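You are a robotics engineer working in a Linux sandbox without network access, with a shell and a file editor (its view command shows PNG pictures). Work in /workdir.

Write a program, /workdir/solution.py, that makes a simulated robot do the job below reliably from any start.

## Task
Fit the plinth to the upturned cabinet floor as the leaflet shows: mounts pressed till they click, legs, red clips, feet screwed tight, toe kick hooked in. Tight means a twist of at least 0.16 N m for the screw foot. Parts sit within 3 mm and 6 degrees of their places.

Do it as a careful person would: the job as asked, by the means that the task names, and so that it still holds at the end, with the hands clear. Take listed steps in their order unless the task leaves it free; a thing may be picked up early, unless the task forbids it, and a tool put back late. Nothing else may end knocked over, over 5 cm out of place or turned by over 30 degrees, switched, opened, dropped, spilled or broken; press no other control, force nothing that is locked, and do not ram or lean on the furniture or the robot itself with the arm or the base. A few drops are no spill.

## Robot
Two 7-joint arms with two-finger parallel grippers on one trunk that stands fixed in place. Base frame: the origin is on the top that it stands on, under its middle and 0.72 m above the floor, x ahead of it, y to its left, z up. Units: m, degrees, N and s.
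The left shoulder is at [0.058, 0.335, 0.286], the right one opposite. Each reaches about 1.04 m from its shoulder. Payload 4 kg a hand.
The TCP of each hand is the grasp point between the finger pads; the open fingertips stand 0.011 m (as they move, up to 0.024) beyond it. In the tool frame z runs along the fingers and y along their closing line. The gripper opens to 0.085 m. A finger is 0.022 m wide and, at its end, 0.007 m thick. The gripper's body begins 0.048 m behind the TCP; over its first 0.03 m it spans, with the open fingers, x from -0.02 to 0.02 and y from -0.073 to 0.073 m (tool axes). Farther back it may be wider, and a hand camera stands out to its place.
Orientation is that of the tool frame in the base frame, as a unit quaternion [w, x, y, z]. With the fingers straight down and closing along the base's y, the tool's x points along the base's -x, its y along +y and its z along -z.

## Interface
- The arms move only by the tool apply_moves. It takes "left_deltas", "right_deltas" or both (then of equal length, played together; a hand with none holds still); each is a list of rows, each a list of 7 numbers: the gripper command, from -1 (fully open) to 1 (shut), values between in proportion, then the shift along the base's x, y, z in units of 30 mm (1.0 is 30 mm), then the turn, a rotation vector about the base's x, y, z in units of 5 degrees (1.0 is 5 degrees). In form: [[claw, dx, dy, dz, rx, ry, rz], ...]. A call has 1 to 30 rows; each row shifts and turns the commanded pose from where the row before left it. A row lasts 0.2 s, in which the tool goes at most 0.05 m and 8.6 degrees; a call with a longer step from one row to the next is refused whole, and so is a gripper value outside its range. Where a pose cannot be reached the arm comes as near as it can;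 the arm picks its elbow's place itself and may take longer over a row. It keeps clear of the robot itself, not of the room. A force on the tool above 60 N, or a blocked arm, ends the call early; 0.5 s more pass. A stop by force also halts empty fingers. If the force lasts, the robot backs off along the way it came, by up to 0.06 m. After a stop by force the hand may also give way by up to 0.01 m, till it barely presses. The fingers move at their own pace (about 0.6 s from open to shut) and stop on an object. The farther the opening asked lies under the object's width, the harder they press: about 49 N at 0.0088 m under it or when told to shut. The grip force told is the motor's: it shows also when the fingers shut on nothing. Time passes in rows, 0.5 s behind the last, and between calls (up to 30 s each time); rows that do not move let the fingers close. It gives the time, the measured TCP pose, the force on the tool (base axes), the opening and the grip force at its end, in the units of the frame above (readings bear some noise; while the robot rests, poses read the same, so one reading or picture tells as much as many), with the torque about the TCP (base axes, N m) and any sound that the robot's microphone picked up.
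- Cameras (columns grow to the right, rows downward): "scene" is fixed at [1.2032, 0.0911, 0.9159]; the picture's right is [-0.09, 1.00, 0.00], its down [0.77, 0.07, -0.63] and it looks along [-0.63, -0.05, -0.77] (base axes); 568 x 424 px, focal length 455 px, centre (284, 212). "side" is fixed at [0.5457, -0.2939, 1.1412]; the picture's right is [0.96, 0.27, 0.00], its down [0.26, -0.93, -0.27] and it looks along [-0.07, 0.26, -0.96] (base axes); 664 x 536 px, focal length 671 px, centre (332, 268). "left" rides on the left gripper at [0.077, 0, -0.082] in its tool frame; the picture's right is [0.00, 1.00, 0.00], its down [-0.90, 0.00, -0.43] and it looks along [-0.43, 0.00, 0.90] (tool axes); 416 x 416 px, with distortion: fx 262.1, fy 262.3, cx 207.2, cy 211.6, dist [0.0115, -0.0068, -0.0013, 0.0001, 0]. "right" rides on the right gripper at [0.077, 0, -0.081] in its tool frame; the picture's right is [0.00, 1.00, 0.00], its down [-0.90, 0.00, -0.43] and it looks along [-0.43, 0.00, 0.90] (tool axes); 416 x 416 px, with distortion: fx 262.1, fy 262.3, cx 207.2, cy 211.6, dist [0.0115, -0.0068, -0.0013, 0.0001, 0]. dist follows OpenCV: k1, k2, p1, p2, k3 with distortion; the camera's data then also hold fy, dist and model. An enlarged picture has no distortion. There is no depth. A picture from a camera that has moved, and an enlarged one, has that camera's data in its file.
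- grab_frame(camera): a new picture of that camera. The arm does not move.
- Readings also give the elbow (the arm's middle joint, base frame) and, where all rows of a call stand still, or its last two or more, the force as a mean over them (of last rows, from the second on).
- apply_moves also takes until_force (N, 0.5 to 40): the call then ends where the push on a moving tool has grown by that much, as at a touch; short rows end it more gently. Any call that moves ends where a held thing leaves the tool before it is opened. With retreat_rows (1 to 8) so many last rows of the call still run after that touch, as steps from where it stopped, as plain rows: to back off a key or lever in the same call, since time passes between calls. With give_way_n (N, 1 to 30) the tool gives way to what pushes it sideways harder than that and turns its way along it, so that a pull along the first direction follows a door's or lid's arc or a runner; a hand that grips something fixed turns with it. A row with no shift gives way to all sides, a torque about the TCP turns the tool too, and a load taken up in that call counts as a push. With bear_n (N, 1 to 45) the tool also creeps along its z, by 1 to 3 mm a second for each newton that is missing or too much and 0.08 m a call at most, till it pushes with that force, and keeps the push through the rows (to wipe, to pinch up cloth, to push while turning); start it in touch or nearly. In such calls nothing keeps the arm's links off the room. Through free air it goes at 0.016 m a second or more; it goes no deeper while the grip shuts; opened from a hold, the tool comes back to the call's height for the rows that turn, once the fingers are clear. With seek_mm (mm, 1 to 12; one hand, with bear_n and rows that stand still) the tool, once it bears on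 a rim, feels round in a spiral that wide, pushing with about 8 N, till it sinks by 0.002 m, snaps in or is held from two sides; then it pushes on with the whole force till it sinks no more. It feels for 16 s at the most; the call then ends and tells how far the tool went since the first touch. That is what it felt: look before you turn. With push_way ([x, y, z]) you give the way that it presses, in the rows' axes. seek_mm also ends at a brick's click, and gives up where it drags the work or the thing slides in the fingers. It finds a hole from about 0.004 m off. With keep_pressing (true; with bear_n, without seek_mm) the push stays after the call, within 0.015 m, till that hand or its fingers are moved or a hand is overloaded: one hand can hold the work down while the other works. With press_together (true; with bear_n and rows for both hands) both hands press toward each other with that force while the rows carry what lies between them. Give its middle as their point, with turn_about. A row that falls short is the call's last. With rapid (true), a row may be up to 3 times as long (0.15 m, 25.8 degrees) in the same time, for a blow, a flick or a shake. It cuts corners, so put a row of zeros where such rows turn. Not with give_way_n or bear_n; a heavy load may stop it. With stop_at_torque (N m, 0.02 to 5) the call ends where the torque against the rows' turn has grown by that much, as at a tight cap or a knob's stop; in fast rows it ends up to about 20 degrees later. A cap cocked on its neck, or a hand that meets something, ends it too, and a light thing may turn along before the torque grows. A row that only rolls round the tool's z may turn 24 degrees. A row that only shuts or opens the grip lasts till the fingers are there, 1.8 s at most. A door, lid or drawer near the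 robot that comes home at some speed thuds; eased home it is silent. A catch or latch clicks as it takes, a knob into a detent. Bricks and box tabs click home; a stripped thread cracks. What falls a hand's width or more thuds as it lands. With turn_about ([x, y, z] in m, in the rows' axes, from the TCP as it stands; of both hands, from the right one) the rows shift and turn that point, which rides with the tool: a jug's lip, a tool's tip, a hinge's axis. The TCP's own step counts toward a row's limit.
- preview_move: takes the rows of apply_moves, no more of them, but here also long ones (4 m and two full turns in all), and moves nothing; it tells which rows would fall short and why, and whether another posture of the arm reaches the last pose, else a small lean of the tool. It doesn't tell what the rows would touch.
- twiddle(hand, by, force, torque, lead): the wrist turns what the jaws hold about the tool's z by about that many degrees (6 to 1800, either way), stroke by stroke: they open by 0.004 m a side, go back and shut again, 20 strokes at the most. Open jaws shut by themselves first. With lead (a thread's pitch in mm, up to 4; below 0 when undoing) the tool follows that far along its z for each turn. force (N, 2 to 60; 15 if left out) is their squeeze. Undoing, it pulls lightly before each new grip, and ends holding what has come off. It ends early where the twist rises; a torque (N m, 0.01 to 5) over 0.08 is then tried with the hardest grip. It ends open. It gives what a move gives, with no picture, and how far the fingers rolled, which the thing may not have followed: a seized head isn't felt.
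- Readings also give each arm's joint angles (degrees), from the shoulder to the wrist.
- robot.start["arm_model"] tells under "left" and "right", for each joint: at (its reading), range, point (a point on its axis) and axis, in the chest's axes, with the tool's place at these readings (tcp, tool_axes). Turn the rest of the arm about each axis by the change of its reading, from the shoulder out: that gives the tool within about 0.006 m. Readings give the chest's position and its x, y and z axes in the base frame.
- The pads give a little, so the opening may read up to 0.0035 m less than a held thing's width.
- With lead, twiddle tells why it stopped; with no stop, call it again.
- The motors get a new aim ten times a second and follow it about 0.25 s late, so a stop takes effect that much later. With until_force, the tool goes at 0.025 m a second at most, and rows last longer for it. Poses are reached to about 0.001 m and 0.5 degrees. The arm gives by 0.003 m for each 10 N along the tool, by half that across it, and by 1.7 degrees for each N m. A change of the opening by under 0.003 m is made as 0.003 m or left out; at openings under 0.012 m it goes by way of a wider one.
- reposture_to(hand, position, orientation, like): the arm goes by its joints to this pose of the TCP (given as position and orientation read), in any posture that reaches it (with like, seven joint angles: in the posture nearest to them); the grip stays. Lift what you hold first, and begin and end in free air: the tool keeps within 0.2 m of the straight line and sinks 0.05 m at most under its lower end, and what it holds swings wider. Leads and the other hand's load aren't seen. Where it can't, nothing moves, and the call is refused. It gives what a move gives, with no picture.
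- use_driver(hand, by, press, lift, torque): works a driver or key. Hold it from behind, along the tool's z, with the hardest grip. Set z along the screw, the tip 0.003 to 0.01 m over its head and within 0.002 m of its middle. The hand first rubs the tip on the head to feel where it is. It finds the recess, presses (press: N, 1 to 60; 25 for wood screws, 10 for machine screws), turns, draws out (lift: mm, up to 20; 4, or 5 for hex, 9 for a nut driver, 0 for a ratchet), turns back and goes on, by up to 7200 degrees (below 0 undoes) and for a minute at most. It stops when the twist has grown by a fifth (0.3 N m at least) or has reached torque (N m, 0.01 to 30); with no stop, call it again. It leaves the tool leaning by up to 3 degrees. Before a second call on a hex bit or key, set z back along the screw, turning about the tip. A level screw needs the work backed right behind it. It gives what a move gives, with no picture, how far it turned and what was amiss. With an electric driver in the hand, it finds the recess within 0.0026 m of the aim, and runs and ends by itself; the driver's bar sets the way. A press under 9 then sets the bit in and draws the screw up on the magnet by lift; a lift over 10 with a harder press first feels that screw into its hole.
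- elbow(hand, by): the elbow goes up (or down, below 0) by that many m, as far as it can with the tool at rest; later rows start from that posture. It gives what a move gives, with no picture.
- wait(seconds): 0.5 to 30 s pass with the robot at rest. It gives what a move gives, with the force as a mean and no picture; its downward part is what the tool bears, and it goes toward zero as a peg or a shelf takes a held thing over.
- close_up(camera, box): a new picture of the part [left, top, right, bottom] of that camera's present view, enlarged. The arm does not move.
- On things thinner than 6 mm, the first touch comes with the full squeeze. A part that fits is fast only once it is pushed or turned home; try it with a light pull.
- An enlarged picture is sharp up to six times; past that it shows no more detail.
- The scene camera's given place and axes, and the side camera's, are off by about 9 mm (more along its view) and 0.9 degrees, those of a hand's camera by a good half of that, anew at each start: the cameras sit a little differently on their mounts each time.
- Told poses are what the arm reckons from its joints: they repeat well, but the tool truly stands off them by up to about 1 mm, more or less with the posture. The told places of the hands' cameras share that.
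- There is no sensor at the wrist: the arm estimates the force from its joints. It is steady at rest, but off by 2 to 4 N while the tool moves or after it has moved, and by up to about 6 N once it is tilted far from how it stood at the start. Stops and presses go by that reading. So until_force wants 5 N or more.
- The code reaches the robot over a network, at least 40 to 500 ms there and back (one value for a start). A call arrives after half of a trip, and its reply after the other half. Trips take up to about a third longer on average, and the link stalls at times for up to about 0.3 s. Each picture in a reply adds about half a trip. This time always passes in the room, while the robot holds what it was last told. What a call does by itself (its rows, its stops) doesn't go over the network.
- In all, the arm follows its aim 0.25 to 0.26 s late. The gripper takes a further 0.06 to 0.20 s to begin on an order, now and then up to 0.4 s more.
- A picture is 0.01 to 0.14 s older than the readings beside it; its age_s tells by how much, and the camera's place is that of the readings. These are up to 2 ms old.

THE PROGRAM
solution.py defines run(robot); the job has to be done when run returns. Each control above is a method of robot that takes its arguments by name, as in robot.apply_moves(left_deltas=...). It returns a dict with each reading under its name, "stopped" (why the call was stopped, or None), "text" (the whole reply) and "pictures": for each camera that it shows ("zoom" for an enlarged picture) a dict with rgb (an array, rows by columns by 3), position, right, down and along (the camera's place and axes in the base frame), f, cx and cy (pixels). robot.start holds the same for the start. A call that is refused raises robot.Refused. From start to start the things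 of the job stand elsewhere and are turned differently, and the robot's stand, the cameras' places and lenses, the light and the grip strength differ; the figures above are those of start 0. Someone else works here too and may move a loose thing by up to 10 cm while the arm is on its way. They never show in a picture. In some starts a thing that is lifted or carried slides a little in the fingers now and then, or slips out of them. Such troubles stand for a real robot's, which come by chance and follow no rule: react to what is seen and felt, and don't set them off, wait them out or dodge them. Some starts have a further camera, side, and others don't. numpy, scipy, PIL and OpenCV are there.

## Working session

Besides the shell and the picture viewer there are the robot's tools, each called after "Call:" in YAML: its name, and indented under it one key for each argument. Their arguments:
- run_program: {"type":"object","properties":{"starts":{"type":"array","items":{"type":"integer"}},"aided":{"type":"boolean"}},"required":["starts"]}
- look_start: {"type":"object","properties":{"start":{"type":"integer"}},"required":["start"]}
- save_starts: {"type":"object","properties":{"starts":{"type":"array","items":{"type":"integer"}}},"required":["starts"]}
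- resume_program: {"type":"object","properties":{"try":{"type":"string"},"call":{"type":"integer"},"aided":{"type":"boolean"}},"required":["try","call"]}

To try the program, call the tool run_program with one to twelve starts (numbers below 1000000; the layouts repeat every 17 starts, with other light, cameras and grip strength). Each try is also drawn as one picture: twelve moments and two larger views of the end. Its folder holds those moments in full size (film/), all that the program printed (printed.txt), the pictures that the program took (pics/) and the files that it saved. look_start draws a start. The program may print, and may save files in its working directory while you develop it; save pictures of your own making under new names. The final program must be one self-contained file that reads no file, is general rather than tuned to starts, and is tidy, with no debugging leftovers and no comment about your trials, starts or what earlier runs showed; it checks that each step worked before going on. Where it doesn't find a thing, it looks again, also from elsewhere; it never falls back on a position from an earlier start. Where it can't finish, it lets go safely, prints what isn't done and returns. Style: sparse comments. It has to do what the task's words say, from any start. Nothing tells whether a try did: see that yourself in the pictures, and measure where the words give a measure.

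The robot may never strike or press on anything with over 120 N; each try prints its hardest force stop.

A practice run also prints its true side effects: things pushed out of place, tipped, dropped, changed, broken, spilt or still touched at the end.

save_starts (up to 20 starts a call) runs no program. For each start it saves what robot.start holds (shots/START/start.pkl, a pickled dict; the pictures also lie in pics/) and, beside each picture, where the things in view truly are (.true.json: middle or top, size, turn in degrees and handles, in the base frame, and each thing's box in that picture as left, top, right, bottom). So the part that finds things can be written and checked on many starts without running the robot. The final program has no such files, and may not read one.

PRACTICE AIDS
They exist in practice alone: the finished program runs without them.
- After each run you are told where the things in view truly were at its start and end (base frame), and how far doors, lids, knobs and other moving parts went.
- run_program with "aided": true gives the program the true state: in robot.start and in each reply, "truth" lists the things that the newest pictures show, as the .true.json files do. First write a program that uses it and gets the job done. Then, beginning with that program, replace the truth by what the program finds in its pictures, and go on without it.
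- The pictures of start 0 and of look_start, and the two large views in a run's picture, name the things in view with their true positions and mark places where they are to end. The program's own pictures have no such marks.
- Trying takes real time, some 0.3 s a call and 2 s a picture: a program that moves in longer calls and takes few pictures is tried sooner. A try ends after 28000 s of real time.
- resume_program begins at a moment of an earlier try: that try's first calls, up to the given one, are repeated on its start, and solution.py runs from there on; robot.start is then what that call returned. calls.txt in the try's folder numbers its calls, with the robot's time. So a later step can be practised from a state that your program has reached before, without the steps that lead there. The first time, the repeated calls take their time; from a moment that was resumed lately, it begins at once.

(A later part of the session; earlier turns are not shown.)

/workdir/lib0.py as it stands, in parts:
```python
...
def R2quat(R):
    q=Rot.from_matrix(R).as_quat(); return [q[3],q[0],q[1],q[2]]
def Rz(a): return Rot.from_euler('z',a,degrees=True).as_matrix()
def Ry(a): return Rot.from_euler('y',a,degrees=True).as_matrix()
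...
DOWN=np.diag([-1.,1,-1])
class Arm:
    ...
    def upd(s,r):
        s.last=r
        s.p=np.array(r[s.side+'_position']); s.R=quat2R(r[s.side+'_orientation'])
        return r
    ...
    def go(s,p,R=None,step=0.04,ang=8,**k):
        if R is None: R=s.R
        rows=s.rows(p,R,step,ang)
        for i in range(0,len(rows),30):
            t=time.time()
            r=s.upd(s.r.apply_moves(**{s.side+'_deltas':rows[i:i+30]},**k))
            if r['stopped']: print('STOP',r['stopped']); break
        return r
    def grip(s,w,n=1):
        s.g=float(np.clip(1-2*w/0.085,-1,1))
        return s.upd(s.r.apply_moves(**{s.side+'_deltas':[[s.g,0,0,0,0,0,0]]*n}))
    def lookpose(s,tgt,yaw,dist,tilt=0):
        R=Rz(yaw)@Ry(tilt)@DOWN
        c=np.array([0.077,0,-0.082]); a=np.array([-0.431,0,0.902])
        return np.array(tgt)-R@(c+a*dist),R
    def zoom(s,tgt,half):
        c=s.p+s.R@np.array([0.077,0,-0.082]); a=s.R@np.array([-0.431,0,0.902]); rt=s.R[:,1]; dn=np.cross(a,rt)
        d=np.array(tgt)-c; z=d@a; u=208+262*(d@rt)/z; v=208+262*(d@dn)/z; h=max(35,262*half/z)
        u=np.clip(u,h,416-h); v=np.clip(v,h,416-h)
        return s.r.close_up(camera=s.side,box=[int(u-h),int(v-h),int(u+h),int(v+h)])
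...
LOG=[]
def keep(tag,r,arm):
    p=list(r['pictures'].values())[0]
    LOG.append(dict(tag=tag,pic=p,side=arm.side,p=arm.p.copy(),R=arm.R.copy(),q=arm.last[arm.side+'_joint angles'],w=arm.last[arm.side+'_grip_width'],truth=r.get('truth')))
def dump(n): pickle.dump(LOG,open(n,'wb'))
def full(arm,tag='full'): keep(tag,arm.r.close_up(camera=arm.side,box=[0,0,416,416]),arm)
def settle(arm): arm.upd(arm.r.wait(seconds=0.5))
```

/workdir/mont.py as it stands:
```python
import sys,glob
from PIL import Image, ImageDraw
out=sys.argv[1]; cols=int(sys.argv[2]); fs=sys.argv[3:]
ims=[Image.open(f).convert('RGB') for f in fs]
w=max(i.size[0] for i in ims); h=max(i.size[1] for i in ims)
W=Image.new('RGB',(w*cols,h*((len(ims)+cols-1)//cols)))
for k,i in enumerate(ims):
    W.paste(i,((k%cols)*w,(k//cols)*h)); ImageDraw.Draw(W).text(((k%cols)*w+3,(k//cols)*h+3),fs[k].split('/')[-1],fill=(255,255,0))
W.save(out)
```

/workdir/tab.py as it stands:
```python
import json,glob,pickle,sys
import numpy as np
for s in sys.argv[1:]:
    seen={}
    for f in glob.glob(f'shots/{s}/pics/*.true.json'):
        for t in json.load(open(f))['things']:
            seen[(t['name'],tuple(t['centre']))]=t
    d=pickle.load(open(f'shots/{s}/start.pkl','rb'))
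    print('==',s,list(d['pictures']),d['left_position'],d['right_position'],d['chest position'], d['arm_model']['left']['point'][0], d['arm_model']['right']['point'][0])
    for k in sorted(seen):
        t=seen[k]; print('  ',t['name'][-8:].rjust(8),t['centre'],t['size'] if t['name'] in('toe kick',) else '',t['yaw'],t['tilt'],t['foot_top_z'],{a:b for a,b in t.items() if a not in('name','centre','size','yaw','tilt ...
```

Call:
run_program:
  starts: [1,9,15,50]
  aided: true

```text
start 1: the program ran to its end; ended at 9 s after 24 calls; force stops 0; side effects: none; picture: runs/007_start1/film.png
truly, at the start (base frame, m): square plinth leg middle [0.569, 0.216, 0.056], turned 45.0 degrees; square plinth leg middle [0.831, 0.21, 0.056], turned -26.0 degrees; square plinth leg middle [0.754, 0.426, 0.013], turned 132.0 degrees; square plinth leg middle [0.651, 0.401, 0.056], turned -65.0 degrees; toe kick clip middle [0.759, 0.031, 0.015], turned -54.0 degrees; toe kick clip middle [0.548, 0.285, 0.022], turned 21.0 degrees; toe kick middle [0.353, 0.125, 0.049], turned -134.0 degrees; leg mount middle [0.143, -0.069, 0.019], turned 117.0 degrees; leg mount middle [0.409, -0.192, 0.03], turned 152.0 degrees; leg mount middle [0.175, -0.279, 0.032], turned 131.0 degrees; leg mount middle [0.318, -0.184, 0.034], turned 45.0 degrees; screw foot middle [0.182, -0.003, 0.014], turned -56.0 degrees; screw foot middle [0.184, -0.184, 0.028], turned -130.0 degrees; screw foot middle [0.679, 0.245, 0.028], turned -58.0 degrees; screw foot middle [0.689, 0.088, 0.028], turned 118.0 degrees; plinth leaflet middle [0.206, 0.235, 0.133], turned 47.0 degrees
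truly, at the end (base frame, m): square plinth leg middle [0.569, 0.216, 0.056], turned 45.0 degrees; square plinth leg middle [0.831, 0.21, 0.056], turned -26.0 degrees; square plinth leg middle [0.754, 0.426, 0.013], turned 132.0 degrees; square plinth leg middle [0.651, 0.401, 0.056], turned -65.0 degrees; toe kick clip middle [0.759, 0.031, 0.015], turned -54.0 degrees; toe kick clip middle [0.548, 0.285, 0.022], turned 21.0 degrees; toe kick middle [0.353, 0.125, 0.049], turned -134.0 degrees; leg mount middle [0.143, -0.069, 0.019], turned 117.0 degrees; leg mount middle [0.409, -0.192, 0.03], turned 152.0 degrees; leg mount middle [0.175, -0.279, 0.032], turned 131.0 degrees; leg mount middle [0.318, -0.184, 0.034], turned 45.0 degrees; screw foot middle [0.182, -0.003, 0.014], turned -56.0 degrees; screw foot middle [0.184, -0.184, 0.028], turned -130.0 degrees; screw foot middle [0.679, 0.245, 0.028], turned -58.0 degrees; screw foot middle [0.689, 0.088, 0.028], turned 118.0 degrees
tre': [0.548, 0.285, 0.022], 'size': [0.036, 0.057, 0.016], 'yaw': 21.0, 'tilt': 0, 'foot_top_z': [0.014, 0.03]}
side {'name': 'toe kick', 'centre': [0.353, 0.125, 0.049], 'size': [0.32, 0.026, 0.098], 'yaw': -134.0, 'tilt': 0, 'foot_top_z': [0.0, 0.098]}
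side {'name': 'toe kick', 'centre': [0.353, 0.125, 0.049], 'size': [0.32, 0.026, 0.098], 'yaw': -134.0, 'tilt': 0, 'foot_top_z': [0.0, 0.098]}
side {'name': 'leg mount', 'centre': [0.143, -0.069, 0.019], 'size': [0.056, 0.044, 0.036], 'yaw': 117.0, 'tilt': 3, 'foot_top_z': [-0.001, 0.039]}
side {'name': 'leg mount', 'centre': [0.409, -0.192, 0.03], 'size': [0.056, 0.044, 0.036], 'yaw': 152.0, 'tilt': 30, 'foot_top_z': [0.004, 0.057]}
side {'name': 'screw foot', 'centre': [0.182, -0.003, 0.014], 'size': [0.043, 0.043, 0.028], 'yaw': -56.0, 'tilt': 180, 'foot_top_z': [0.0, 0.028]}
side {'name': 'screw foot', 'centre': [0.184, -0.184, 0.028], 'size': [0.043, 0.043, 0.028], 'yaw': -130.0, 'tilt': 0, 'foot_top_z': [0.014, 0.042]}
scene {'name': 'square plinth leg', 'centre': [0.569, 0.216, 0.056], 'size': [0.026, 0.026, 0.083], 'yaw': 45.0, 'tilt': 0, 'foot_top_z': [0.014, 0.097]}
scene {'name': 'square plinth leg', 'centre': [0.754, 0.426, 0.013], 'size': [0.026, 0.026, 0.083], 'yaw': 132.0, 'tilt': 90, 'foot_top_z': [0.0, 0.026]}
scene {'name': 'toe kick clip', 'centre': [0.759, 0.031, 0.015], 'size': [0.036, 0.057, 0.016], 'yaw': -54.0, 'tilt': 28, 'foot_top_z': [0.0, 0.031]}
scene {'name': 'toe kick clip', 'centre': [0.548, 0.285, 0.022], 'size': [0.036, 0.057, 0.016], 'yaw': 21.0, 'tilt': 0, 'foot_top_z': [0.014, 0.03]}
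scene {'name': 'toe kick', 'centre': [0.353, 0.125, 0.049], 'size': [0.32, 0.026, 0.098], 'yaw': -134.0, 'tilt': 0, 'foot_top_z': [0.0, 0.098]}
scene {'name': 'toe kick', 'centre': [0.353, 0.125, 0.049], 'size': [0.32, 0.026, 0.098], 'yaw': -134.0, 'tilt': 0, 'foot_top_z': [0.0, 0.098]}
scene {'name': 'leg mount', 'centre': [0.143, -0.069, 0.019], 'size': [0.056, 0.044, 0.036], 'yaw': 117.0, 'tilt': 3, 'foot_top_z': [-0.001, 0.039]}
scene {'name': 'leg mount', 'centre': [0.409, -0.192, 0.03], 'size': [0.056, 0.044, 0.036], 'yaw': 152.0, 'tilt': 30, 'foot_top_z': [0.004, 0.057]}
scene {'name': 'screw foot', 'centre': [0.182, -0.003, 0.014], 'size': [0.043, 0.043, 0.028], 'yaw': -56.0, 'tilt': 180, 'foot_top_z': [0.0, 0.028]}
scene {'name': 'screw foot', 'centre': [0.184, -0.184, 0.028], 'size': [0.043, 0.043, 0.028], 'yaw': -130.0, 'tilt': 0, 'foot_top_z': [0.014, 0.042]}
real end 02:25:33

start 9: the program ran to its end; ended at 11 s after 26 calls; force stops 0; side effects: none; picture: runs/007_start9/film.png
truly, at the start (base frame, m): square plinth leg middle [0.569, 0.216, 0.056], turned 45.0 degrees; square plinth leg middle [0.825, 0.26, 0.056], turned 31.0 degrees; square plinth leg middle [0.527, 0.392, 0.013], turned -115.0 degrees; square plinth leg middle [0.445, 0.285, 0.013], turned 78.0 degrees; toe kick clip middle [0.652, 0.167, 0.022], turned 60.0 degrees; toe kick clip middle [0.741, 0.408, 0.015], turned -61.0 degrees; toe kick middle [0.383, 0.105, 0.063], turned 45.0 degrees; leg mount middle [0.281, -0.14, 0.03], turned 44.0 degrees; leg mount middle [0.169, -0.118, 0.032], turned 117.0 degrees; leg mount middle [0.253, -0.398, 0.023], turned 71.0 degrees; leg mount middle [0.13, -0.223, 0.032], turned -12.0 degrees; screw foot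 middle [0.09, -0.13, 0.021], turned -135.0 degrees; screw foot middle [0.154, 0.001, 0.014], turned 177.0 degrees; screw foot middle [0.722, 0.213, 0.028], turned -100.0 degrees; screw foot middle [0.708, 0.086, 0.028], turned 138.0 degrees; plinth leaflet middle [0.217, 0.241, 0.133], turned 47.0 degrees
truly, at the end (base frame, m): square plinth leg middle [0.569, 0.216, 0.056], turned 45.0 degrees; square plinth leg middle [0.825, 0.26, 0.056], turned 31.0 degrees; square plinth leg middle [0.527, 0.392, 0.013], turned -115.0 degrees; square plinth leg middle [0.445, 0.285, 0.013], turned 78.0 degrees; toe kick clip middle [0.652, 0.167, 0.022], turned 60.0 degrees; toe kick clip middle [0.741, 0.408, 0.015], turned -61.0 degrees; toe kick middle [0.383, 0.105, 0.063], turned 45.0 degrees; leg mount middle [0.281, -0.14, 0.03], turned 44.0 degrees; leg mount middle [0.169, -0.118, 0.032], turned 117.0 degrees; leg mount middle [0.253, -0.398, 0.023], turned 71.0 degrees; leg mount middle [0.13, -0.223, 0.032], turned -12.0 degrees; screw foot middle [0.09, -0.13, 0.021], turned -135.0 degrees; screw foot middle [0.154, 0.001, 0.014], turned 177.0 degrees; screw foot middle [0.722, 0.213, 0.028], turned -100.0 degrees; screw foot middle [0.708, 0.086, 0.028], turned 138.0 degrees
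re': [0.383, 0.105, 0.063], 'size': [0.32, 0.026, 0.098], 'yaw': 45.0, 'tilt': 0, 'foot_top_z': [0.014, 0.112]}
side {'name': 'leg mount', 'centre': [0.281, -0.14, 0.03], 'size': [0.056, 0.044, 0.036], 'yaw': 44.0, 'tilt': 30, 'foot_top_z': [0.004, 0.057]}
side {'name': 'leg mount', 'centre': [0.169, -0.118, 0.032], 'size': [0.056, 0.044, 0.036], 'yaw': 117.0, 'tilt': 0, 'foot_top_z': [0.014, 0.05]}
side {'name': 'screw foot', 'centre': [0.09, -0.13, 0.021], 'size': [0.043, 0.043, 0.028], 'yaw': -135.0, 'tilt': 90, 'foot_top_z': [-0.009, 0.051]}
side {'name': 'screw foot', 'centre': [0.154, 0.001, 0.014], 'size': [0.043, 0.043, 0.028], 'yaw': 177.0, 'tilt': 180, 'foot_top_z': [0.0, 0.028]}
side {'name': 'screw foot', 'centre': [0.722, 0.213, 0.028], 'size': [0.043, 0.043, 0.028], 'yaw': -100.0, 'tilt': 0, 'foot_top_z': [0.014, 0.042]}
scene {'name': 'square plinth leg', 'centre': [0.569, 0.216, 0.056], 'size': [0.026, 0.026, 0.083], 'yaw': 45.0, 'tilt': 0, 'foot_top_z': [0.014, 0.097]}
scene {'name': 'square plinth leg', 'centre': [0.527, 0.392, 0.013], 'size': [0.026, 0.026, 0.083], 'yaw': -115.0, 'tilt': 90, 'foot_top_z': [0.0, 0.026]}
scene {'name': 'toe kick clip', 'centre': [0.652, 0.167, 0.022], 'size': [0.036, 0.057, 0.016], 'yaw': 60.0, 'tilt': 0, 'foot_top_z': [0.014, 0.03]}
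scene {'name': 'toe kick clip', 'centre': [0.741, 0.408, 0.015], 'size': [0.036, 0.057, 0.016], 'yaw': -61.0, 'tilt': 15, 'foot_top_z': [0.0, 0.03]}
scene {'name': 'toe kick', 'centre': [0.383, 0.105, 0.063], 'size': [0.32, 0.026, 0.098], 'yaw': 45.0, 'tilt': 0, 'foot_top_z': [0.014, 0.112]}
scene {'name': 'toe kick', 'centre': [0.383, 0.105, 0.063], 'size': [0.32, 0.026, 0.098], 'yaw': 45.0, 'tilt': 0, 'foot_top_z': [0.014, 0.112]}
scene {'name': 'leg mount', 'centre': [0.281, -0.14, 0.03], 'size': [0.056, 0.044, 0.036], 'yaw': 44.0, 'tilt': 30, 'foot_top_z': [0.004, 0.057]}
scene {'name': 'leg mount', 'centre': [0.169, -0.118, 0.032], 'size': [0.056, 0.044, 0.036], 'yaw': 117.0, 'tilt': 0, 'foot_top_z': [0.014, 0.05]}
scene {'name': 'screw foot', 'centre': [0.09, -0.13, 0.021], 'size': [0.043, 0.043, 0.028], 'yaw': -135.0, 'tilt': 90, 'foot_top_z': [-0.009, 0.051]}
scene {'name': 'screw foot', 'centre': [0.154, 0.001, 0.014], 'size': [0.043, 0.043, 0.028], 'yaw': 177.0, 'tilt': 180, 'foot_top_z': [0.0, 0.028]}
scene {'name': 'screw foot', 'centre': [0.722, 0.213, 0.028], 'size': [0.043, 0.043, 0.028], 'yaw': -100.0, 'tilt': 0, 'foot_top_z': [0.014, 0.042]}
real end 02:25:35

start 15: the program ran to its end; ended at 11 s after 20 calls; force stops 0; side effects: none; picture: runs/007_start15/film.png
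truly, at the start (base frame, m): square plinth leg middle [0.569, 0.216, 0.056], turned 45.0 degrees; square plinth leg middle [0.768, 0.119, 0.056], turned -161.0 degrees; square plinth leg middle [0.528, 0.279, 0.056], turned 130.0 degrees; square plinth leg middle [0.517, 0.334, 0.042], turned 60.0 degrees; toe kick clip middle [0.726, 0.068, 0.022], turned 104.0 degrees; toe kick clip middle [0.638, 0.173, 0.022], turned -29.0 degrees; toe kick middle [0.383, 0.105, 0.063], turned 45.0 degrees; leg mount middle [0.25, -0.359, 0.032], turned -63.0 degrees; leg mount middle [0.378, -0.244, 0.034], turned 45.0 degrees; leg mount middle [0.115, -0.087, 0.016], turned -168.0 degrees; leg mount middle [0.18, -0.017, 0.021], turned 25.0 degrees; screw foot middle [0.124, -0.229, 0.028], turned 155.0 degrees; screw foot middle [0.284, -0.152, 0.028], turned 134.0 degrees; screw foot middle [0.733, 0.192, 0.028], turned -152.0 degrees; screw foot middle [0.826, 0.281, 0.028], turned 119.0 degrees; upturned cabinet floor middle [0.499, -0.011, 0.023], turned 45.0 degrees
truly, at the end (base frame, m): square plinth leg middle [0.569, 0.216, 0.056], turned 45.0 degrees; square plinth leg middle [0.768, 0.119, 0.056], turned -161.0 degrees; square plinth leg middle [0.528, 0.279, 0.056], turned 130.0 degrees; square plinth leg middle [0.517, 0.334, 0.042], turned 60.0 degrees; toe kick clip middle [0.726, 0.068, 0.022], turned 104.0 degrees; toe kick clip middle [0.638, 0.173, 0.022], turned -29.0 degrees; toe kick middle [0.383, 0.105, 0.063], turned 45.0 degrees; leg mount middle [0.25, -0.359, 0.032], turned -63.0 degrees; leg mount middle [0.378, -0.244, 0.034], turned 45.0 degrees; leg mount middle [0.115, -0.087, 0.016], turned -168.0 degrees; leg mount middle [0.18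, -0.017, 0.021], turned 25.0 degrees; screw foot middle [0.124, -0.229, 0.028], turned 155.0 degrees; screw foot middle [0.284, -0.152, 0.028], turned 134.0 degrees; screw foot middle [0.733, 0.192, 0.028], turned -152.0 degrees; screw foot middle [0.826, 0.281, 0.028], turned 119.0 degrees
real start 02:25:19
side {'name': 'square plinth leg', 'centre': [0.569, 0.216, 0.056], 'size': [0.026, 0.026, 0.083], 'yaw': 45.0, 'tilt': 0, 'foot_top_z': [0.014, 0.097]}
side {'name': 'toe kick clip', 'centre': [0.726, 0.068, 0.022], 'size': [0.036, 0.057, 0.016], 'yaw': 104.0, 'tilt': 0, 'foot_top_z': [0.014, 0.03]}
side {'name': 'toe kick', 'centre': [0.383, 0.105, 0.063], 'size': [0.32, 0.026, 0.098], 'yaw': 45.0, 'tilt': 0, 'foot_top_z': [0.014, 0.112]}
side {'name': 'toe kick', 'centre': [0.383, 0.105, 0.063], 'size': [0.32, 0.026, 0.098], 'yaw': 45.0, 'tilt': 0, 'foot_top_z': [0.014, 0.112]}
side {'name': 'leg mount', 'centre': [0.25, -0.359, 0.032], 'size': [0.056, 0.044, 0.036], 'yaw': -63.0, 'tilt': 0, 'foot_top_z': [0.014, 0.05]}
side {'name': 'leg mount', 'centre': [0.115, -0.087, 0.016], 'size': [0.056, 0.044, 0.036], 'yaw': -168.0, 'tilt': 30, 'foot_top_z': [-0.01, 0.043]}
side {'name': 'leg mount', 'centre': [0.18, -0.017, 0.021], 'size': [0.056, 0.044, 0.036], 'yaw': 25.0, 'tilt': 102, 'foot_top_z': [-0.004, 0.047]}
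side {'name': 'screw foot', 'centre': [0.124, -0.229, 0.028], 'size': [0.043, 0.043, 0.028], 'yaw': 155.0, 'tilt': 0, 'foot_top_z': [0.014, 0.042]}
scene {'name': 'square plinth leg', 'centre': [0.569, 0.216, 0.056], 'size': [0.026, 0.026, 0.083], 'yaw': 45.0, 'tilt': 0, 'foot_top_z': [0.014, 0.097]}
scene {'name': 'toe kick clip', 'centre': [0.726, 0.068, 0.022], 'size': [0.036, 0.057, 0.016], 'yaw': 104.0, 'tilt': 0, 'foot_top_z': [0.014, 0.03]}
scene {'name': 'toe kick', 'centre': [0.383, 0.105, 0.063], 'size': [0.32, 0.026, 0.098], 'yaw': 45.0, 'tilt': 0, 'foot_top_z': [0.014, 0.112]}
scene {'name': 'toe kick', 'centre': [0.383, 0.105, 0.063], 'size': [0.32, 0.026, 0.098], 'yaw': 45.0, 'tilt': 0, 'foot_top_z': [0.014, 0.112]}
scene {'name': 'leg mount', 'centre': [0.25, -0.359, 0.032], 'size': [0.056, 0.044, 0.036], 'yaw': -63.0, 'tilt': 0, 'foot_top_z': [0.014, 0.05]}
scene {'name': 'leg mount', 'centre': [0.115, -0.087, 0.016], 'size': [0.056, 0.044, 0.036], 'yaw': -168.0, 'tilt': 30, 'foot_top_z': [-0.01, 0.043]}
scene {'name': 'leg mount', 'centre': [0.18, -0.017, 0.021], 'size': [0.056, 0.044, 0.036], 'yaw': 25.0, 'tilt': 102, 'foot_top_z': [-0.004, 0.047]}
scene {'name': 'screw foot', 'centre': [0.124, -0.229, 0.028], 'size': [0.043, 0.043, 0.028], 'yaw': 155.0, 'tilt': 0, 'foot_top_z': [0.014, 0.042]}
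real end 02:25:32

start 50: the program ran to its end; ended at 10 s after 20 calls; force stops 0; side effects: none; picture: runs/007_start50/film.png
truly, at the start (base frame, m): square plinth leg middle [0.569, 0.216, 0.056], turned 45.0 degrees; square plinth leg middle [0.511, 0.33, 0.042], turned -32.0 degrees; square plinth leg middle [0.694, 0.437, 0.042], turned -37.0 degrees; square plinth leg middle [0.563, 0.297, 0.056], turned -62.0 degrees; toe kick clip middle [0.652, 0.128, 0.022], turned 148.0 degrees; toe kick clip middle [0.815, 0.208, 0.022], turned 169.0 degrees; toe kick middle [0.383, 0.105, 0.063], turned 45.0 degrees; leg mount middle [0.216, -0.418, 0.018], turned 135.0 degrees; leg mount middle [0.378, -0.244, 0.034], turned 45.0 degrees; leg mount middle [0.197, -0.205, 0.032], turned 148.0 degrees; leg mount middle [0.141, -0.039, 0.016], turned 66.0 degrees; screw foot middle [0.088, -0.165, 0.028], turned 112.0 degrees; screw foot middle [0.305, -0.106, 0.028], turned 169.0 degrees; screw foot middle [0.697, 0.24, 0.028], turned 18.0 degrees; screw foot middle [0.757, 0.378, 0.014], turned -4.0 degrees; plinth leaflet middle [0.226, 0.253, 0.133], turned 41.0 degrees
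truly, at the end (base frame, m): square plinth leg middle [0.569, 0.216, 0.056], turned 45.0 degrees; square plinth leg middle [0.511, 0.33, 0.042], turned -32.0 degrees; square plinth leg middle [0.694, 0.437, 0.042], turned -37.0 degrees; square plinth leg middle [0.563, 0.297, 0.056], turned -62.0 degrees; toe kick clip middle [0.652, 0.128, 0.022], turned 148.0 degrees; toe kick clip middle [0.815, 0.208, 0.022], turned 169.0 degrees; toe kick middle [0.383, 0.105, 0.063], turned 45.0 degrees; leg mount middle [0.216, -0.418, 0.018], turned 135.0 degrees; leg mount middle [0.378, -0.244, 0.034], turned 45.0 degrees; leg mount middle [0.197, -0.205, 0.032], turned 148.0 degrees; leg mount middle [0.141, -0.039, 0.016], turned 66.0 degrees; screw foot middle [0.088, -0.165, 0.028], turned 112.0 degrees; screw foot middle [0.305, -0.106, 0.028], turned 169.0 degrees; screw foot middle [0.697, 0.24, 0.028], turned 18.0 degrees; screw foot middle [0.757, 0.378, 0.014], turned -4.0 degrees
real start 02:25:20
side {'name': 'square plinth leg', 'centre': [0.569, 0.216, 0.056], 'size': [0.026, 0.026, 0.083], 'yaw': 45.0, 'tilt': 0, 'foot_top_z': [0.014, 0.097]}
side {'name': 'toe kick clip', 'centre': [0.652, 0.128, 0.022], 'size': [0.036, 0.057, 0.016], 'yaw': 148.0, 'tilt': 0, 'foot_top_z': [0.014, 0.03]}
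side {'name': 'toe kick', 'centre': [0.383, 0.105, 0.063], 'size': [0.32, 0.026, 0.098], 'yaw': 45.0, 'tilt': 0, 'foot_top_z': [0.014, 0.112]}
side {'name': 'toe kick', 'centre': [0.383, 0.105, 0.063], 'size': [0.32, 0.026, 0.098], 'yaw': 45.0, 'tilt': 0, 'foot_top_z': [0.014, 0.112]}
side {'name': 'leg mount', 'centre': [0.216, -0.418, 0.018], 'size': [0.056, 0.044, 0.036], 'yaw': 135.0, 'tilt': 180, 'foot_top_z': [0.0, 0.036]}
side {'name': 'leg mount', 'centre': [0.378, -0.244, 0.034], 'size': [0.056, 0.044, 0.036], 'yaw': 45.0, 'tilt': 0, 'foot_top_z': [0.016, 0.052]}
side {'name': 'leg mount', 'centre': [0.141, -0.039, 0.016], 'size': [0.056, 0.044, 0.036], 'yaw': 66.0, 'tilt': 30, 'foot_top_z': [-0.01, 0.043]}
side {'name': 'screw foot', 'centre': [0.088, -0.165, 0.028], 'size': [0.043, 0.043, 0.028], 'yaw': 112.0, 'tilt': 0, 'foot_top_z': [0.014, 0.042]}
scene {'name': 'square plinth leg', 'centre': [0.569, 0.216, 0.056], 'size': [0.026, 0.026, 0.083], 'yaw': 45.0, 'tilt': 0, 'foot_top_z': [0.014, 0.097]}
scene {'name': 'toe kick clip', 'centre': [0.652, 0.128, 0.022], 'size': [0.036, 0.057, 0.016], 'yaw': 148.0, 'tilt': 0, 'foot_top_z': [0.014, 0.03]}
scene {'name': 'toe kick', 'centre': [0.383, 0.105, 0.063], 'size': [0.32, 0.026, 0.098], 'yaw': 45.0, 'tilt': 0, 'foot_top_z': [0.014, 0.112]}
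scene {'name': 'toe kick', 'centre': [0.383, 0.105, 0.063], 'size': [0.32, 0.026, 0.098], 'yaw': 45.0, 'tilt': 0, 'foot_top_z': [0.014, 0.112]}
scene {'name': 'leg mount', 'centre': [0.216, -0.418, 0.018], 'size': [0.056, 0.044, 0.036], 'yaw': 135.0, 'tilt': 180, 'foot_top_z': [0.0, 0.036]}
scene {'name': 'leg mount', 'centre': [0.378, -0.244, 0.034], 'size': [0.056, 0.044, 0.036], 'yaw': 45.0, 'tilt': 0, 'foot_top_z': [0.016, 0.052]}
scene {'name': 'leg mount', 'centre': [0.141, -0.039, 0.016], 'size': [0.056, 0.044, 0.036], 'yaw': 66.0, 'tilt': 30, 'foot_top_z': [-0.01, 0.043]}
scene {'name': 'screw foot', 'centre': [0.088, -0.165, 0.028], 'size': [0.043, 0.043, 0.028], 'yaw': 112.0, 'tilt': 0, 'foot_top_z': [0.014, 0.042]}
real end 02:25:33
```

```bash
cd /workdir; ls runs; grep real runs/00[6-9]*/printed.txt; python3 - <<'E'
from PIL import Image
import glob
fs=sorted(glob.glob('runs/00[6-9]*/pics/*zoom.png')); print(len(fs))
W=Image.new('RGB',(240*8,200*((len(fs)+7)//8)))
for k,f in enumerate(fs): W.paste(Image.open(f).resize((240,200),Image.LANCZOS),((k%8)*240,(k//8)*200))
W.save('v/a.png')
E
```

```text
002_start0
003_start0
004_start0
005_start0
007_start1
007_start15
007_start50
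007_start9
runs/007_start1/printed.txt:real start 02:25:20
runs/007_start1/printed.txt:real end 02:25:33
runs/007_start15/printed.txt:real start 02:25:19
runs/007_start15/printed.txt:real end 02:25:32
runs/007_start50/printed.txt:real start 02:25:20
runs/007_start50/printed.txt:real end 02:25:33
runs/007_start9/printed.txt:real start 02:25:20
runs/007_start9/printed.txt:real end 02:25:35
74
```

View /workdir/v/a.png

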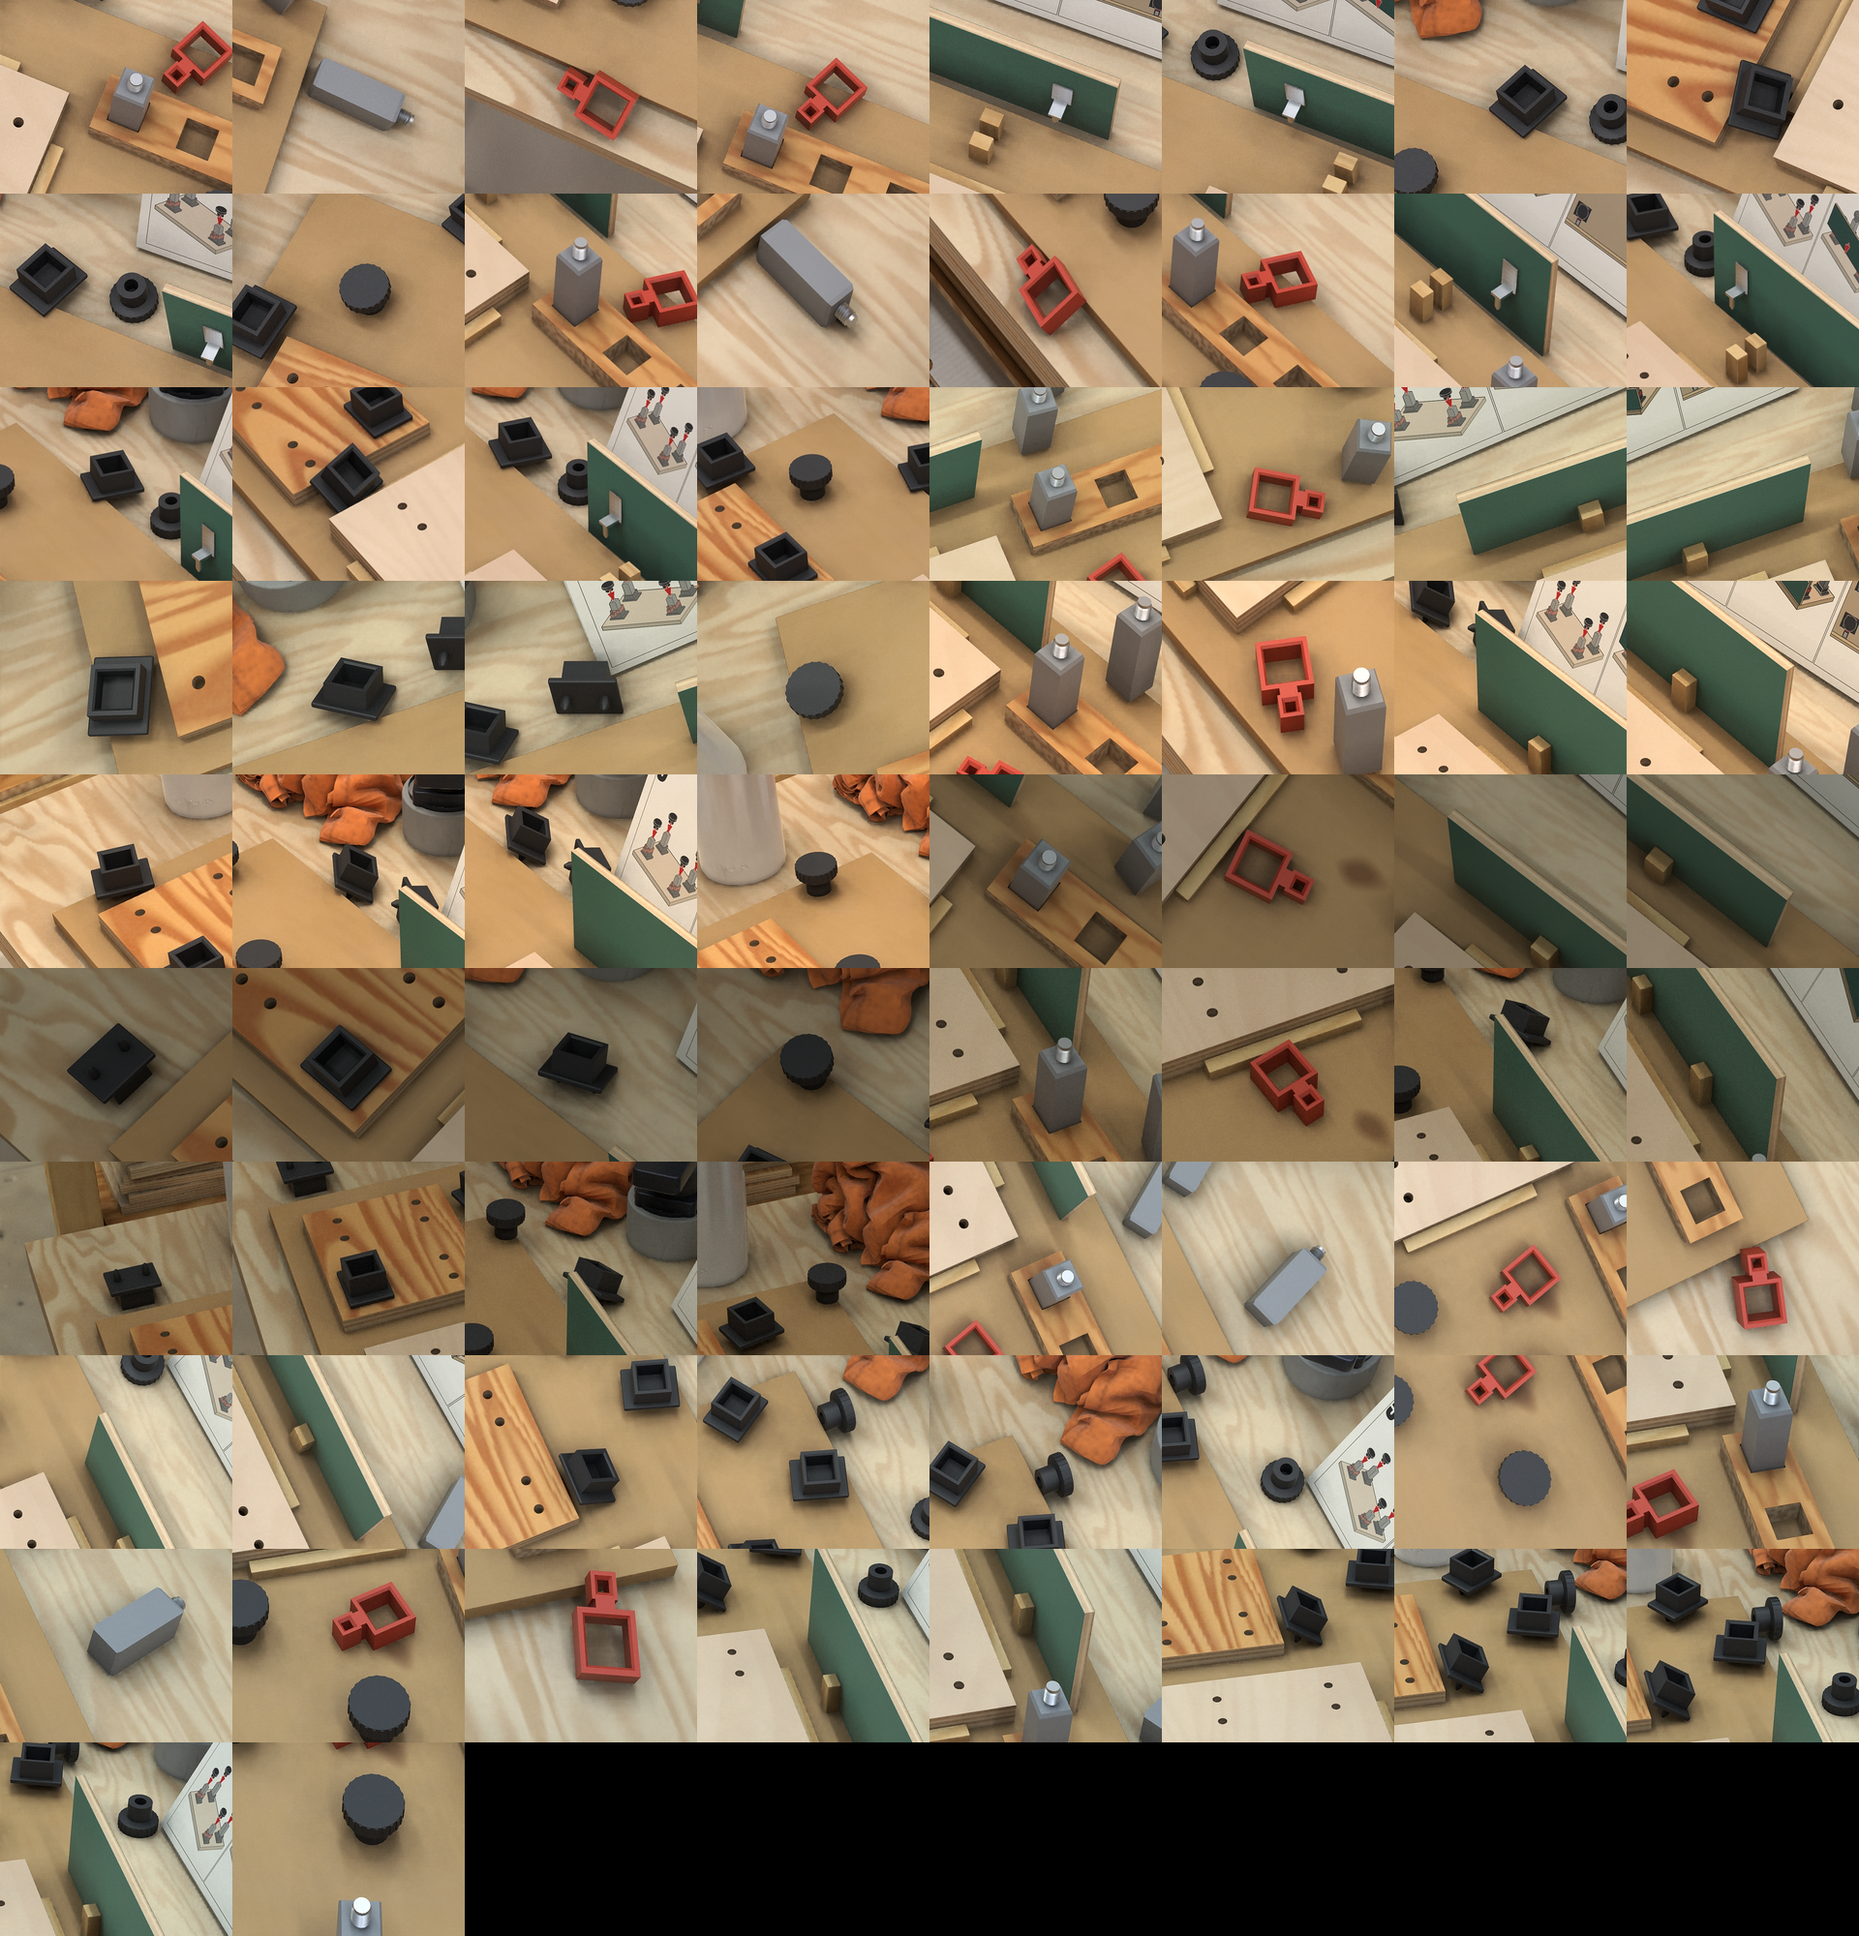

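```bash
cd /workdir
cat >> lib0.py <<'E'
import cv2
from scipy.optimize import least_squares
LOGF=open('log.txt','w') if __name__!='lib0' else None
def log(*a): print(*a,file=LOGF,flush=True)
HP=np.array([[sx*x,y,0] for sx in(-1,1) for y in(-0.045,0.065) for x in(0.099,0.131)])
def calviews(A,C,jyaw,yaws):
    J=Rz(jyaw)
    for yaw,tilt,d in yaws:
        A.go(*A.lookpose(C,yaw,d,tilt)); settle(A)
        for sx in(-1,1): keep('cal',A.zoom(C+J@[sx*.115,.01,0],0.095),A)
def st(A,r=None):
    r=r or A.last; s=A.side
    return f"t={r['time_s']} p={r[s+'_position']} q={r[s+'_orientation']} F={r[s+'_wrist_force']} T={r[s+'_torque']} w={r[s+'_grip_width']} gf={r[s+'_grip_force']} stop={r['stopped']} "+str({k:v for k,v in r.items() if not k.startswith(('left','right','chest','truth','pic','text','time_s','stopped'))})
E
cat > exp4.py <<'E'
def run(robot):
    L=Arm(robot,'left'); R=Arm(robot,'right')
    C=np.array([0.4985,-0.0106,0.032]); J=Rz(45)
    L.go([0.45,0.25,0.36],Rz(20)@DOWN)
    calviews(L,C,45,[(20,5,0.38),(70,15,0.40),(135,15,0.40),(180,10,0.38)])
    for x,y in [(-.33,0),(-.2,.12),(0,.12),(.2,.1),(.36,.03),(0,-.05)]:
        t=C+J@[x,y,0]
        L.go(*L.lookpose(t,135,0.42,20)); settle(L); full(L,'jig'); keep('jig',L.zoom(t,0.17),L)
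    L.go([0.5,0.3,0.36],Rz(90)@DOWN)
    R.go([0.45,-0.3,0.36],Rz(-179)@DOWN)
    for y in (): pass
    r=R.upd(robot.reposture_to(hand='right',position=[0.45,-0.2,0.36],orientation=R2quat(Rz(90)@DOWN),like=[0,30,-20,85,10,70,-120]))
    log(st(R),r['right_joint angles'])
    calviews(R,C,45,[(90,5,0.38),(135,15,0.40),(190,15,0.40),(225,10,0.38)])
    R.go([0.45,-0.3,0.36],Rz(135)@DOWN)
    R.go([0.5,-0.35,0.36],Rz(90)@DOWN)
    RV=Rz(90)@Ry(-90)@DOWN
    R.go([0.5,-0.3,0.3],RV); log(st(R),R.last['right_joint angles']); settle(R)
    P=np.array([0.5,-0.026,0.335])
    L.go([0.5,0.0,0.34],Rz(0)@DOWN)
    for yaw,w in[(0,.085),(90,.085),(90,.045),(90,.02),(90,0),(180,0)]:
        L.grip(w); L.go([0.5,0.0,0.34],Rz(yaw)@DOWN); settle(L); log(st(L))
        keep('grip',R.zoom(L.p+[0,0,.07],0.14),R); LOG[-1]['other']=(L.p,L.R,L.last['left_grip_width'])
        keep('fing',L.r.close_up(camera='left',box=[0,0,416,416]),L)
    L.go([0.5,0.0,0.34],Rz(90)@DOWN)
    R.go([0.5,-0.16,0.3],RV); settle(R)
    for name,c,yaw,z,w in[('mount',(0.318,-0.184),135,0.052,.036),('leg',(0.569,0.216),135,0.08,.026),('foot',(0.679,0.245),135,0.048,.043),('clip',(0.548,0.285),21+90,0.034,.036)]:
        c=np.array(c)
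        if name=='mount': R.go([0.5,-0.45,0.35],RV)
        if name=='clip': c=c+(Rz(21)@[0,0.0105,0])[:2]
        L.grip(w+.025); L.go([*c,0.34],Rz(yaw)@DOWN); L.go([*c,z+.06]); settle(L); keep(name+'_pre',L.zoom([*c,z-.01],.05),L)
        L.go([*c,z],step=0.01,until_force=10); L.grip(0,3); log(name,st(L))
        L.go([*c,0.335]); L.go(P,Rz(135)@DOWN); settle(L); keep(name+'_hand',L.zoom(L.p-[0,0,.02],.05),L)
        if name=='mount': R.go([0.5,-0.16,0.3],RV); settle(R)
        for y,dz in[(135,0),(90,0),(0,0),(45,.06),(90,-.1),(180,-.1)]:
            L.go(P+[0,0,dz],Rz(y)@DOWN); settle(L)
            keep(name,R.zoom(L.p-[0,0,.022],.05),R); LOG[-1]['other']=(L.p,L.R,L.last['left_grip_width'])
        L.go(P,Rz(135)@DOWN)
        if name=='mount': R.go([0.5,-0.45,0.35],RV)
        L.go([*c,0.335],Rz(yaw)@DOWN); L.go([*c,z+.03]); L.go([*c,z],step=.005,until_force=8); log(st(L)); L.grip(w+.025); L.go([*c,0.335])
        if name=='mount': R.go([0.5,-0.16,0.3],RV); settle(R)
    R.go([0.5,-0.45,0.35],RV)
    for sx in(-1,1):
        t=np.array([0.353,0.125,0.06])+Rz(46)@[sx*.115,-.005,0]
        for yaw,tilt in[(135,-20),(135-sx*50,-15),(135,22)]:
            L.go([L.p[0],L.p[1],0.3]); p,Rm=L.lookpose(t,yaw,0.27,tilt); L.go([p[0],p[1],0.3],Rm); L.go(p,Rm); settle(L); keep('kick',L.zoom(t,.065),L)
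    dump('geo1.pkl')
E
cat lib0.py exp4.py > solution.py
```

```text
(no output)
```

Call:
run_program:
  starts: [1]
  aided: true

```text
start 1: the program ran to its end; ended at 361 s after 275 calls; force stops 0; side effects: none; picture: runs/008_start1/film.png
truly, at the start (base frame, m): square plinth leg middle [0.569, 0.216, 0.056], turned 45.0 degrees; square plinth leg middle [0.831, 0.21, 0.056], turned -26.0 degrees; square plinth leg middle [0.754, 0.426, 0.013], turned 132.0 degrees; square plinth leg middle [0.651, 0.401, 0.056], turned -65.0 degrees; toe kick clip middle [0.759, 0.031, 0.015], turned -54.0 degrees; toe kick clip middle [0.548, 0.285, 0.022], turned 21.0 degrees; toe kick middle [0.353, 0.125, 0.049], turned -134.0 degrees; leg mount middle [0.143, -0.069, 0.019], turned 117.0 degrees; leg mount middle [0.409, -0.192, 0.03], turned 152.0 degrees; leg mount middle [0.175, -0.279, 0.032], turned 131.0 degrees; leg mount middle [0.318, -0.184, 0.034], turned 45.0 degrees; screw foot middle [0.182, -0.003, 0.014], turned -56.0 degrees; screw foot middle [0.184, -0.184, 0.028], turned -130.0 degrees; screw foot middle [0.679, 0.245, 0.028], turned -58.0 degrees; screw foot middle [0.689, 0.088, 0.028], turned 118.0 degrees; plinth leaflet middle [0.206, 0.235, 0.133], turned 47.0 degrees
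truly, at the end (base frame, m): square plinth leg middle [0.569, 0.216, 0.056], turned 45.0 degrees; square plinth leg middle [0.831, 0.21, 0.056], turned -26.0 degrees; square plinth leg middle [0.754, 0.426, 0.013], turned 132.0 degrees; square plinth leg middle [0.651, 0.401, 0.056], turned -65.0 degrees; toe kick clip middle [0.759, 0.03, 0.015], turned -54.0 degrees; toe kick clip middle [0.548, 0.286, 0.022], turned 21.0 degrees; toe kick middle [0.353, 0.125, 0.049], turned -134.0 degrees; leg mount middle [0.143, -0.069, 0.019], turned 117.0 degrees; leg mount middle [0.409, -0.192, 0.03], turned 152.0 degrees; leg mount middle [0.175, -0.279, 0.032], turned 131.0 degrees; leg mount middle [0.317, -0.184, 0.034], turned 45.0 degrees; screw foot middle [0.182, -0.003, 0.014], turned -56.0 degrees; screw foot middle [0.184, -0.184, 0.028], turned -130.0 degrees; screw foot middle [0.679, 0.245, 0.028], turned -58.0 degrees; screw foot middle [0.689, 0.088, 0.028], turned 118.0 degrees; plinth leaflet middle [0.206, 0.235, 0.133], turned 47.0 degrees
STOP stopped in row 6 (left hand): the force on the tool changed by as much as was asked; the commanded pose now lies on the row's line, as far along as the tool got
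```

```bash
cd /workdir; d=$(ls -d runs/* | tail -1); echo $d; cat $d/log.txt | cut -c1-260
```

```text
runs/008_start1
t=51.6 p=[0.4501, -0.2002, 0.3597] q=[0.001, -0.706, 0.708, 0.001] F=[-0.1, -1.2, -0.6] T=[0.14, -0.16, 0.1] w=0.0851 gf=0.0 stop=None {} [2.8, 14.7, -20.5, 80.8, 5.0, 85.4, -113.2]
t=73.3 p=[0.4997, -0.3003, 0.3005] q=[-0.5, 0.5, -0.5, -0.5] F=[2.9, 1.4, 0.2] T=[0.17, -0.22, 0.72] w=0.0851 gf=0.1 stop=None {} [-53.7, 58.3, -37.3, 89.9, -46.5, 88.8, -47.4]
t=81.0 p=[0.5001, -0.0005, 0.3403] q=[-0.001, 0.001, 1.0, -0.002] F=[0.1, -0.3, 0.4] T=[0.11, 0.11, -0.05] w=0.0851 gf=0.1 stop=None {}
t=86.1 p=[0.5, -0.0002, 0.3396] q=[0.0, 0.707, -0.707, -0.001] F=[0.3, 1.0, 0.9] T=[-0.02, -0.02, -0.05] w=0.0851 gf=0.0 stop=None {}
t=89.4 p=[0.5001, -0.0001, 0.34] q=[0.0, 0.707, -0.707, -0.001] F=[-0.1, 1.2, 1.2] T=[-0.04, -0.14, -0.07] w=0.0451 gf=0.1 stop=None {}
t=92.7 p=[0.5001, -0.0001, 0.34] q=[0.0, 0.707, -0.707, -0.001] F=[-0.2, 1.5, 1.5] T=[-0.07, -0.17, -0.07] w=0.0203 gf=0.3 stop=None {}
t=95.8 p=[0.5001, -0.0001, 0.34] q=[0.0, -0.707, 0.707, 0.001] F=[-0.4, 0.9, 0.6] T=[0.06, -0.12, -0.07] w=0.0 gf=29.2 stop=None {}
t=101.1 p=[0.4996, 0.0008, 0.34] q=[0.002, 1.0, -0.001, 0.002] F=[-0.1, -0.8, 0.0] T=[0.24, 0.06, -0.19] w=0.0 gf=28.8 stop=None {}
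mount t=122.2 p=[0.3188, -0.1856, 0.0561] q=[0.0, 0.924, -0.383, 0.002] F=[0.9, 2.1, 8.9] T=[0.0, 0.15, 0.13] w=0.036 gf=38.2 stop=None {}
t=162.8 p=[0.318, -0.1842, 0.0559] q=[-0.001, 0.924, -0.382, -0.001] F=[0.8, -0.3, 1.3] T=[-0.03, 0.07, -0.02] w=0.036 gf=38.2 stop=stopped in row 6 (left hand): the force on the tool changed by as much as was asked; the commanded pose now lies on the row's li
leg t=183.1 p=[0.569, 0.216, 0.0796] q=[0.0, 0.924, -0.382, -0.001] F=[-0.2, -0.1, 0.9] T=[0.03, -0.07, 0.0] w=0.0259 gf=40.6 stop=None {}
t=218.1 p=[0.5687, 0.2164, 0.0803] q=[0.0, 0.924, -0.383, -0.001] F=[0.4, 1.2, 0.4] T=[-0.17, 0.03, -0.1] w=0.0259 gf=39.7 stop=None {}
foot t=233.0 p=[0.6791, 0.2451, 0.0478] q=[0.001, 0.924, -0.384, 0.002] F=[-0.6, -0.2, 1.5] T=[-0.01, 0.08, -0.05] w=0.0419 gf=39.3 stop=None {}
t=266.8 p=[0.6789, 0.2449, 0.0479] q=[-0.001, 0.924, -0.383, 0.002] F=[0.5, 0.7, 1.6] T=[-0.09, 0.13, -0.14] w=0.0419 gf=39.8 stop=None {}
clip t=282.3 p=[0.5445, 0.2939, 0.0371] q=[0.0, 0.824, -0.567, 0.001] F=[-1.0, -0.9, 6.8] T=[-0.06, 0.32, 0.05] w=0.036 gf=40.5 stop=None {}
t=318.2 p=[0.5446, 0.295, 0.0371] q=[-0.001, 0.825, -0.565, 0.0] F=[-1.4, 0.4, 5.3] T=[0.02, -0.11, 0.06] w=0.036 gf=39.3 stop=None {}
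```

```bash
cd /workdir; cat > show.py <<'E'
import pickle,sys
from PIL import Image, ImageDraw
def sheet(items,out,cols,size=None):
    ims=[Image.fromarray(a) for _,a in items]
    if size: ims=[i.resize((size,size*i.size[1]//i.size[0]),Image.LANCZOS) for i in ims]
    w=max(i.size[0] for i in ims); h=max(i.size[1] for i in ims)
    W=Image.new('RGB',(w*cols,h*((len(ims)+cols-1)//cols)))
    for k,i in enumerate(ims):
        W.paste(i,((k%cols)*w,(k//cols)*h)); ImageDraw.Draw(W).text(((k%cols)*w+3,(k//cols)*h+3),str(items[k][0]),fill=(255,255,0))
    W.save(out)
if __name__=='__main__':
    D=pickle.load(open(sys.argv[1],'rb')); tags=sys.argv[4:]
    sheet([(f"{k} {d['tag']}",d['pic']['rgb']) for k,d in enumerate(D) if d['tag'] in tags],'v/a.png',int(sys.argv[2]),int(sys.argv[3]))
E
python3 show.py runs/008_start1/geo1.pkl 7 270 mount_hand mount leg_hand leg foot_hand foot clip_hand clip kick
```

```text
(no output)
```

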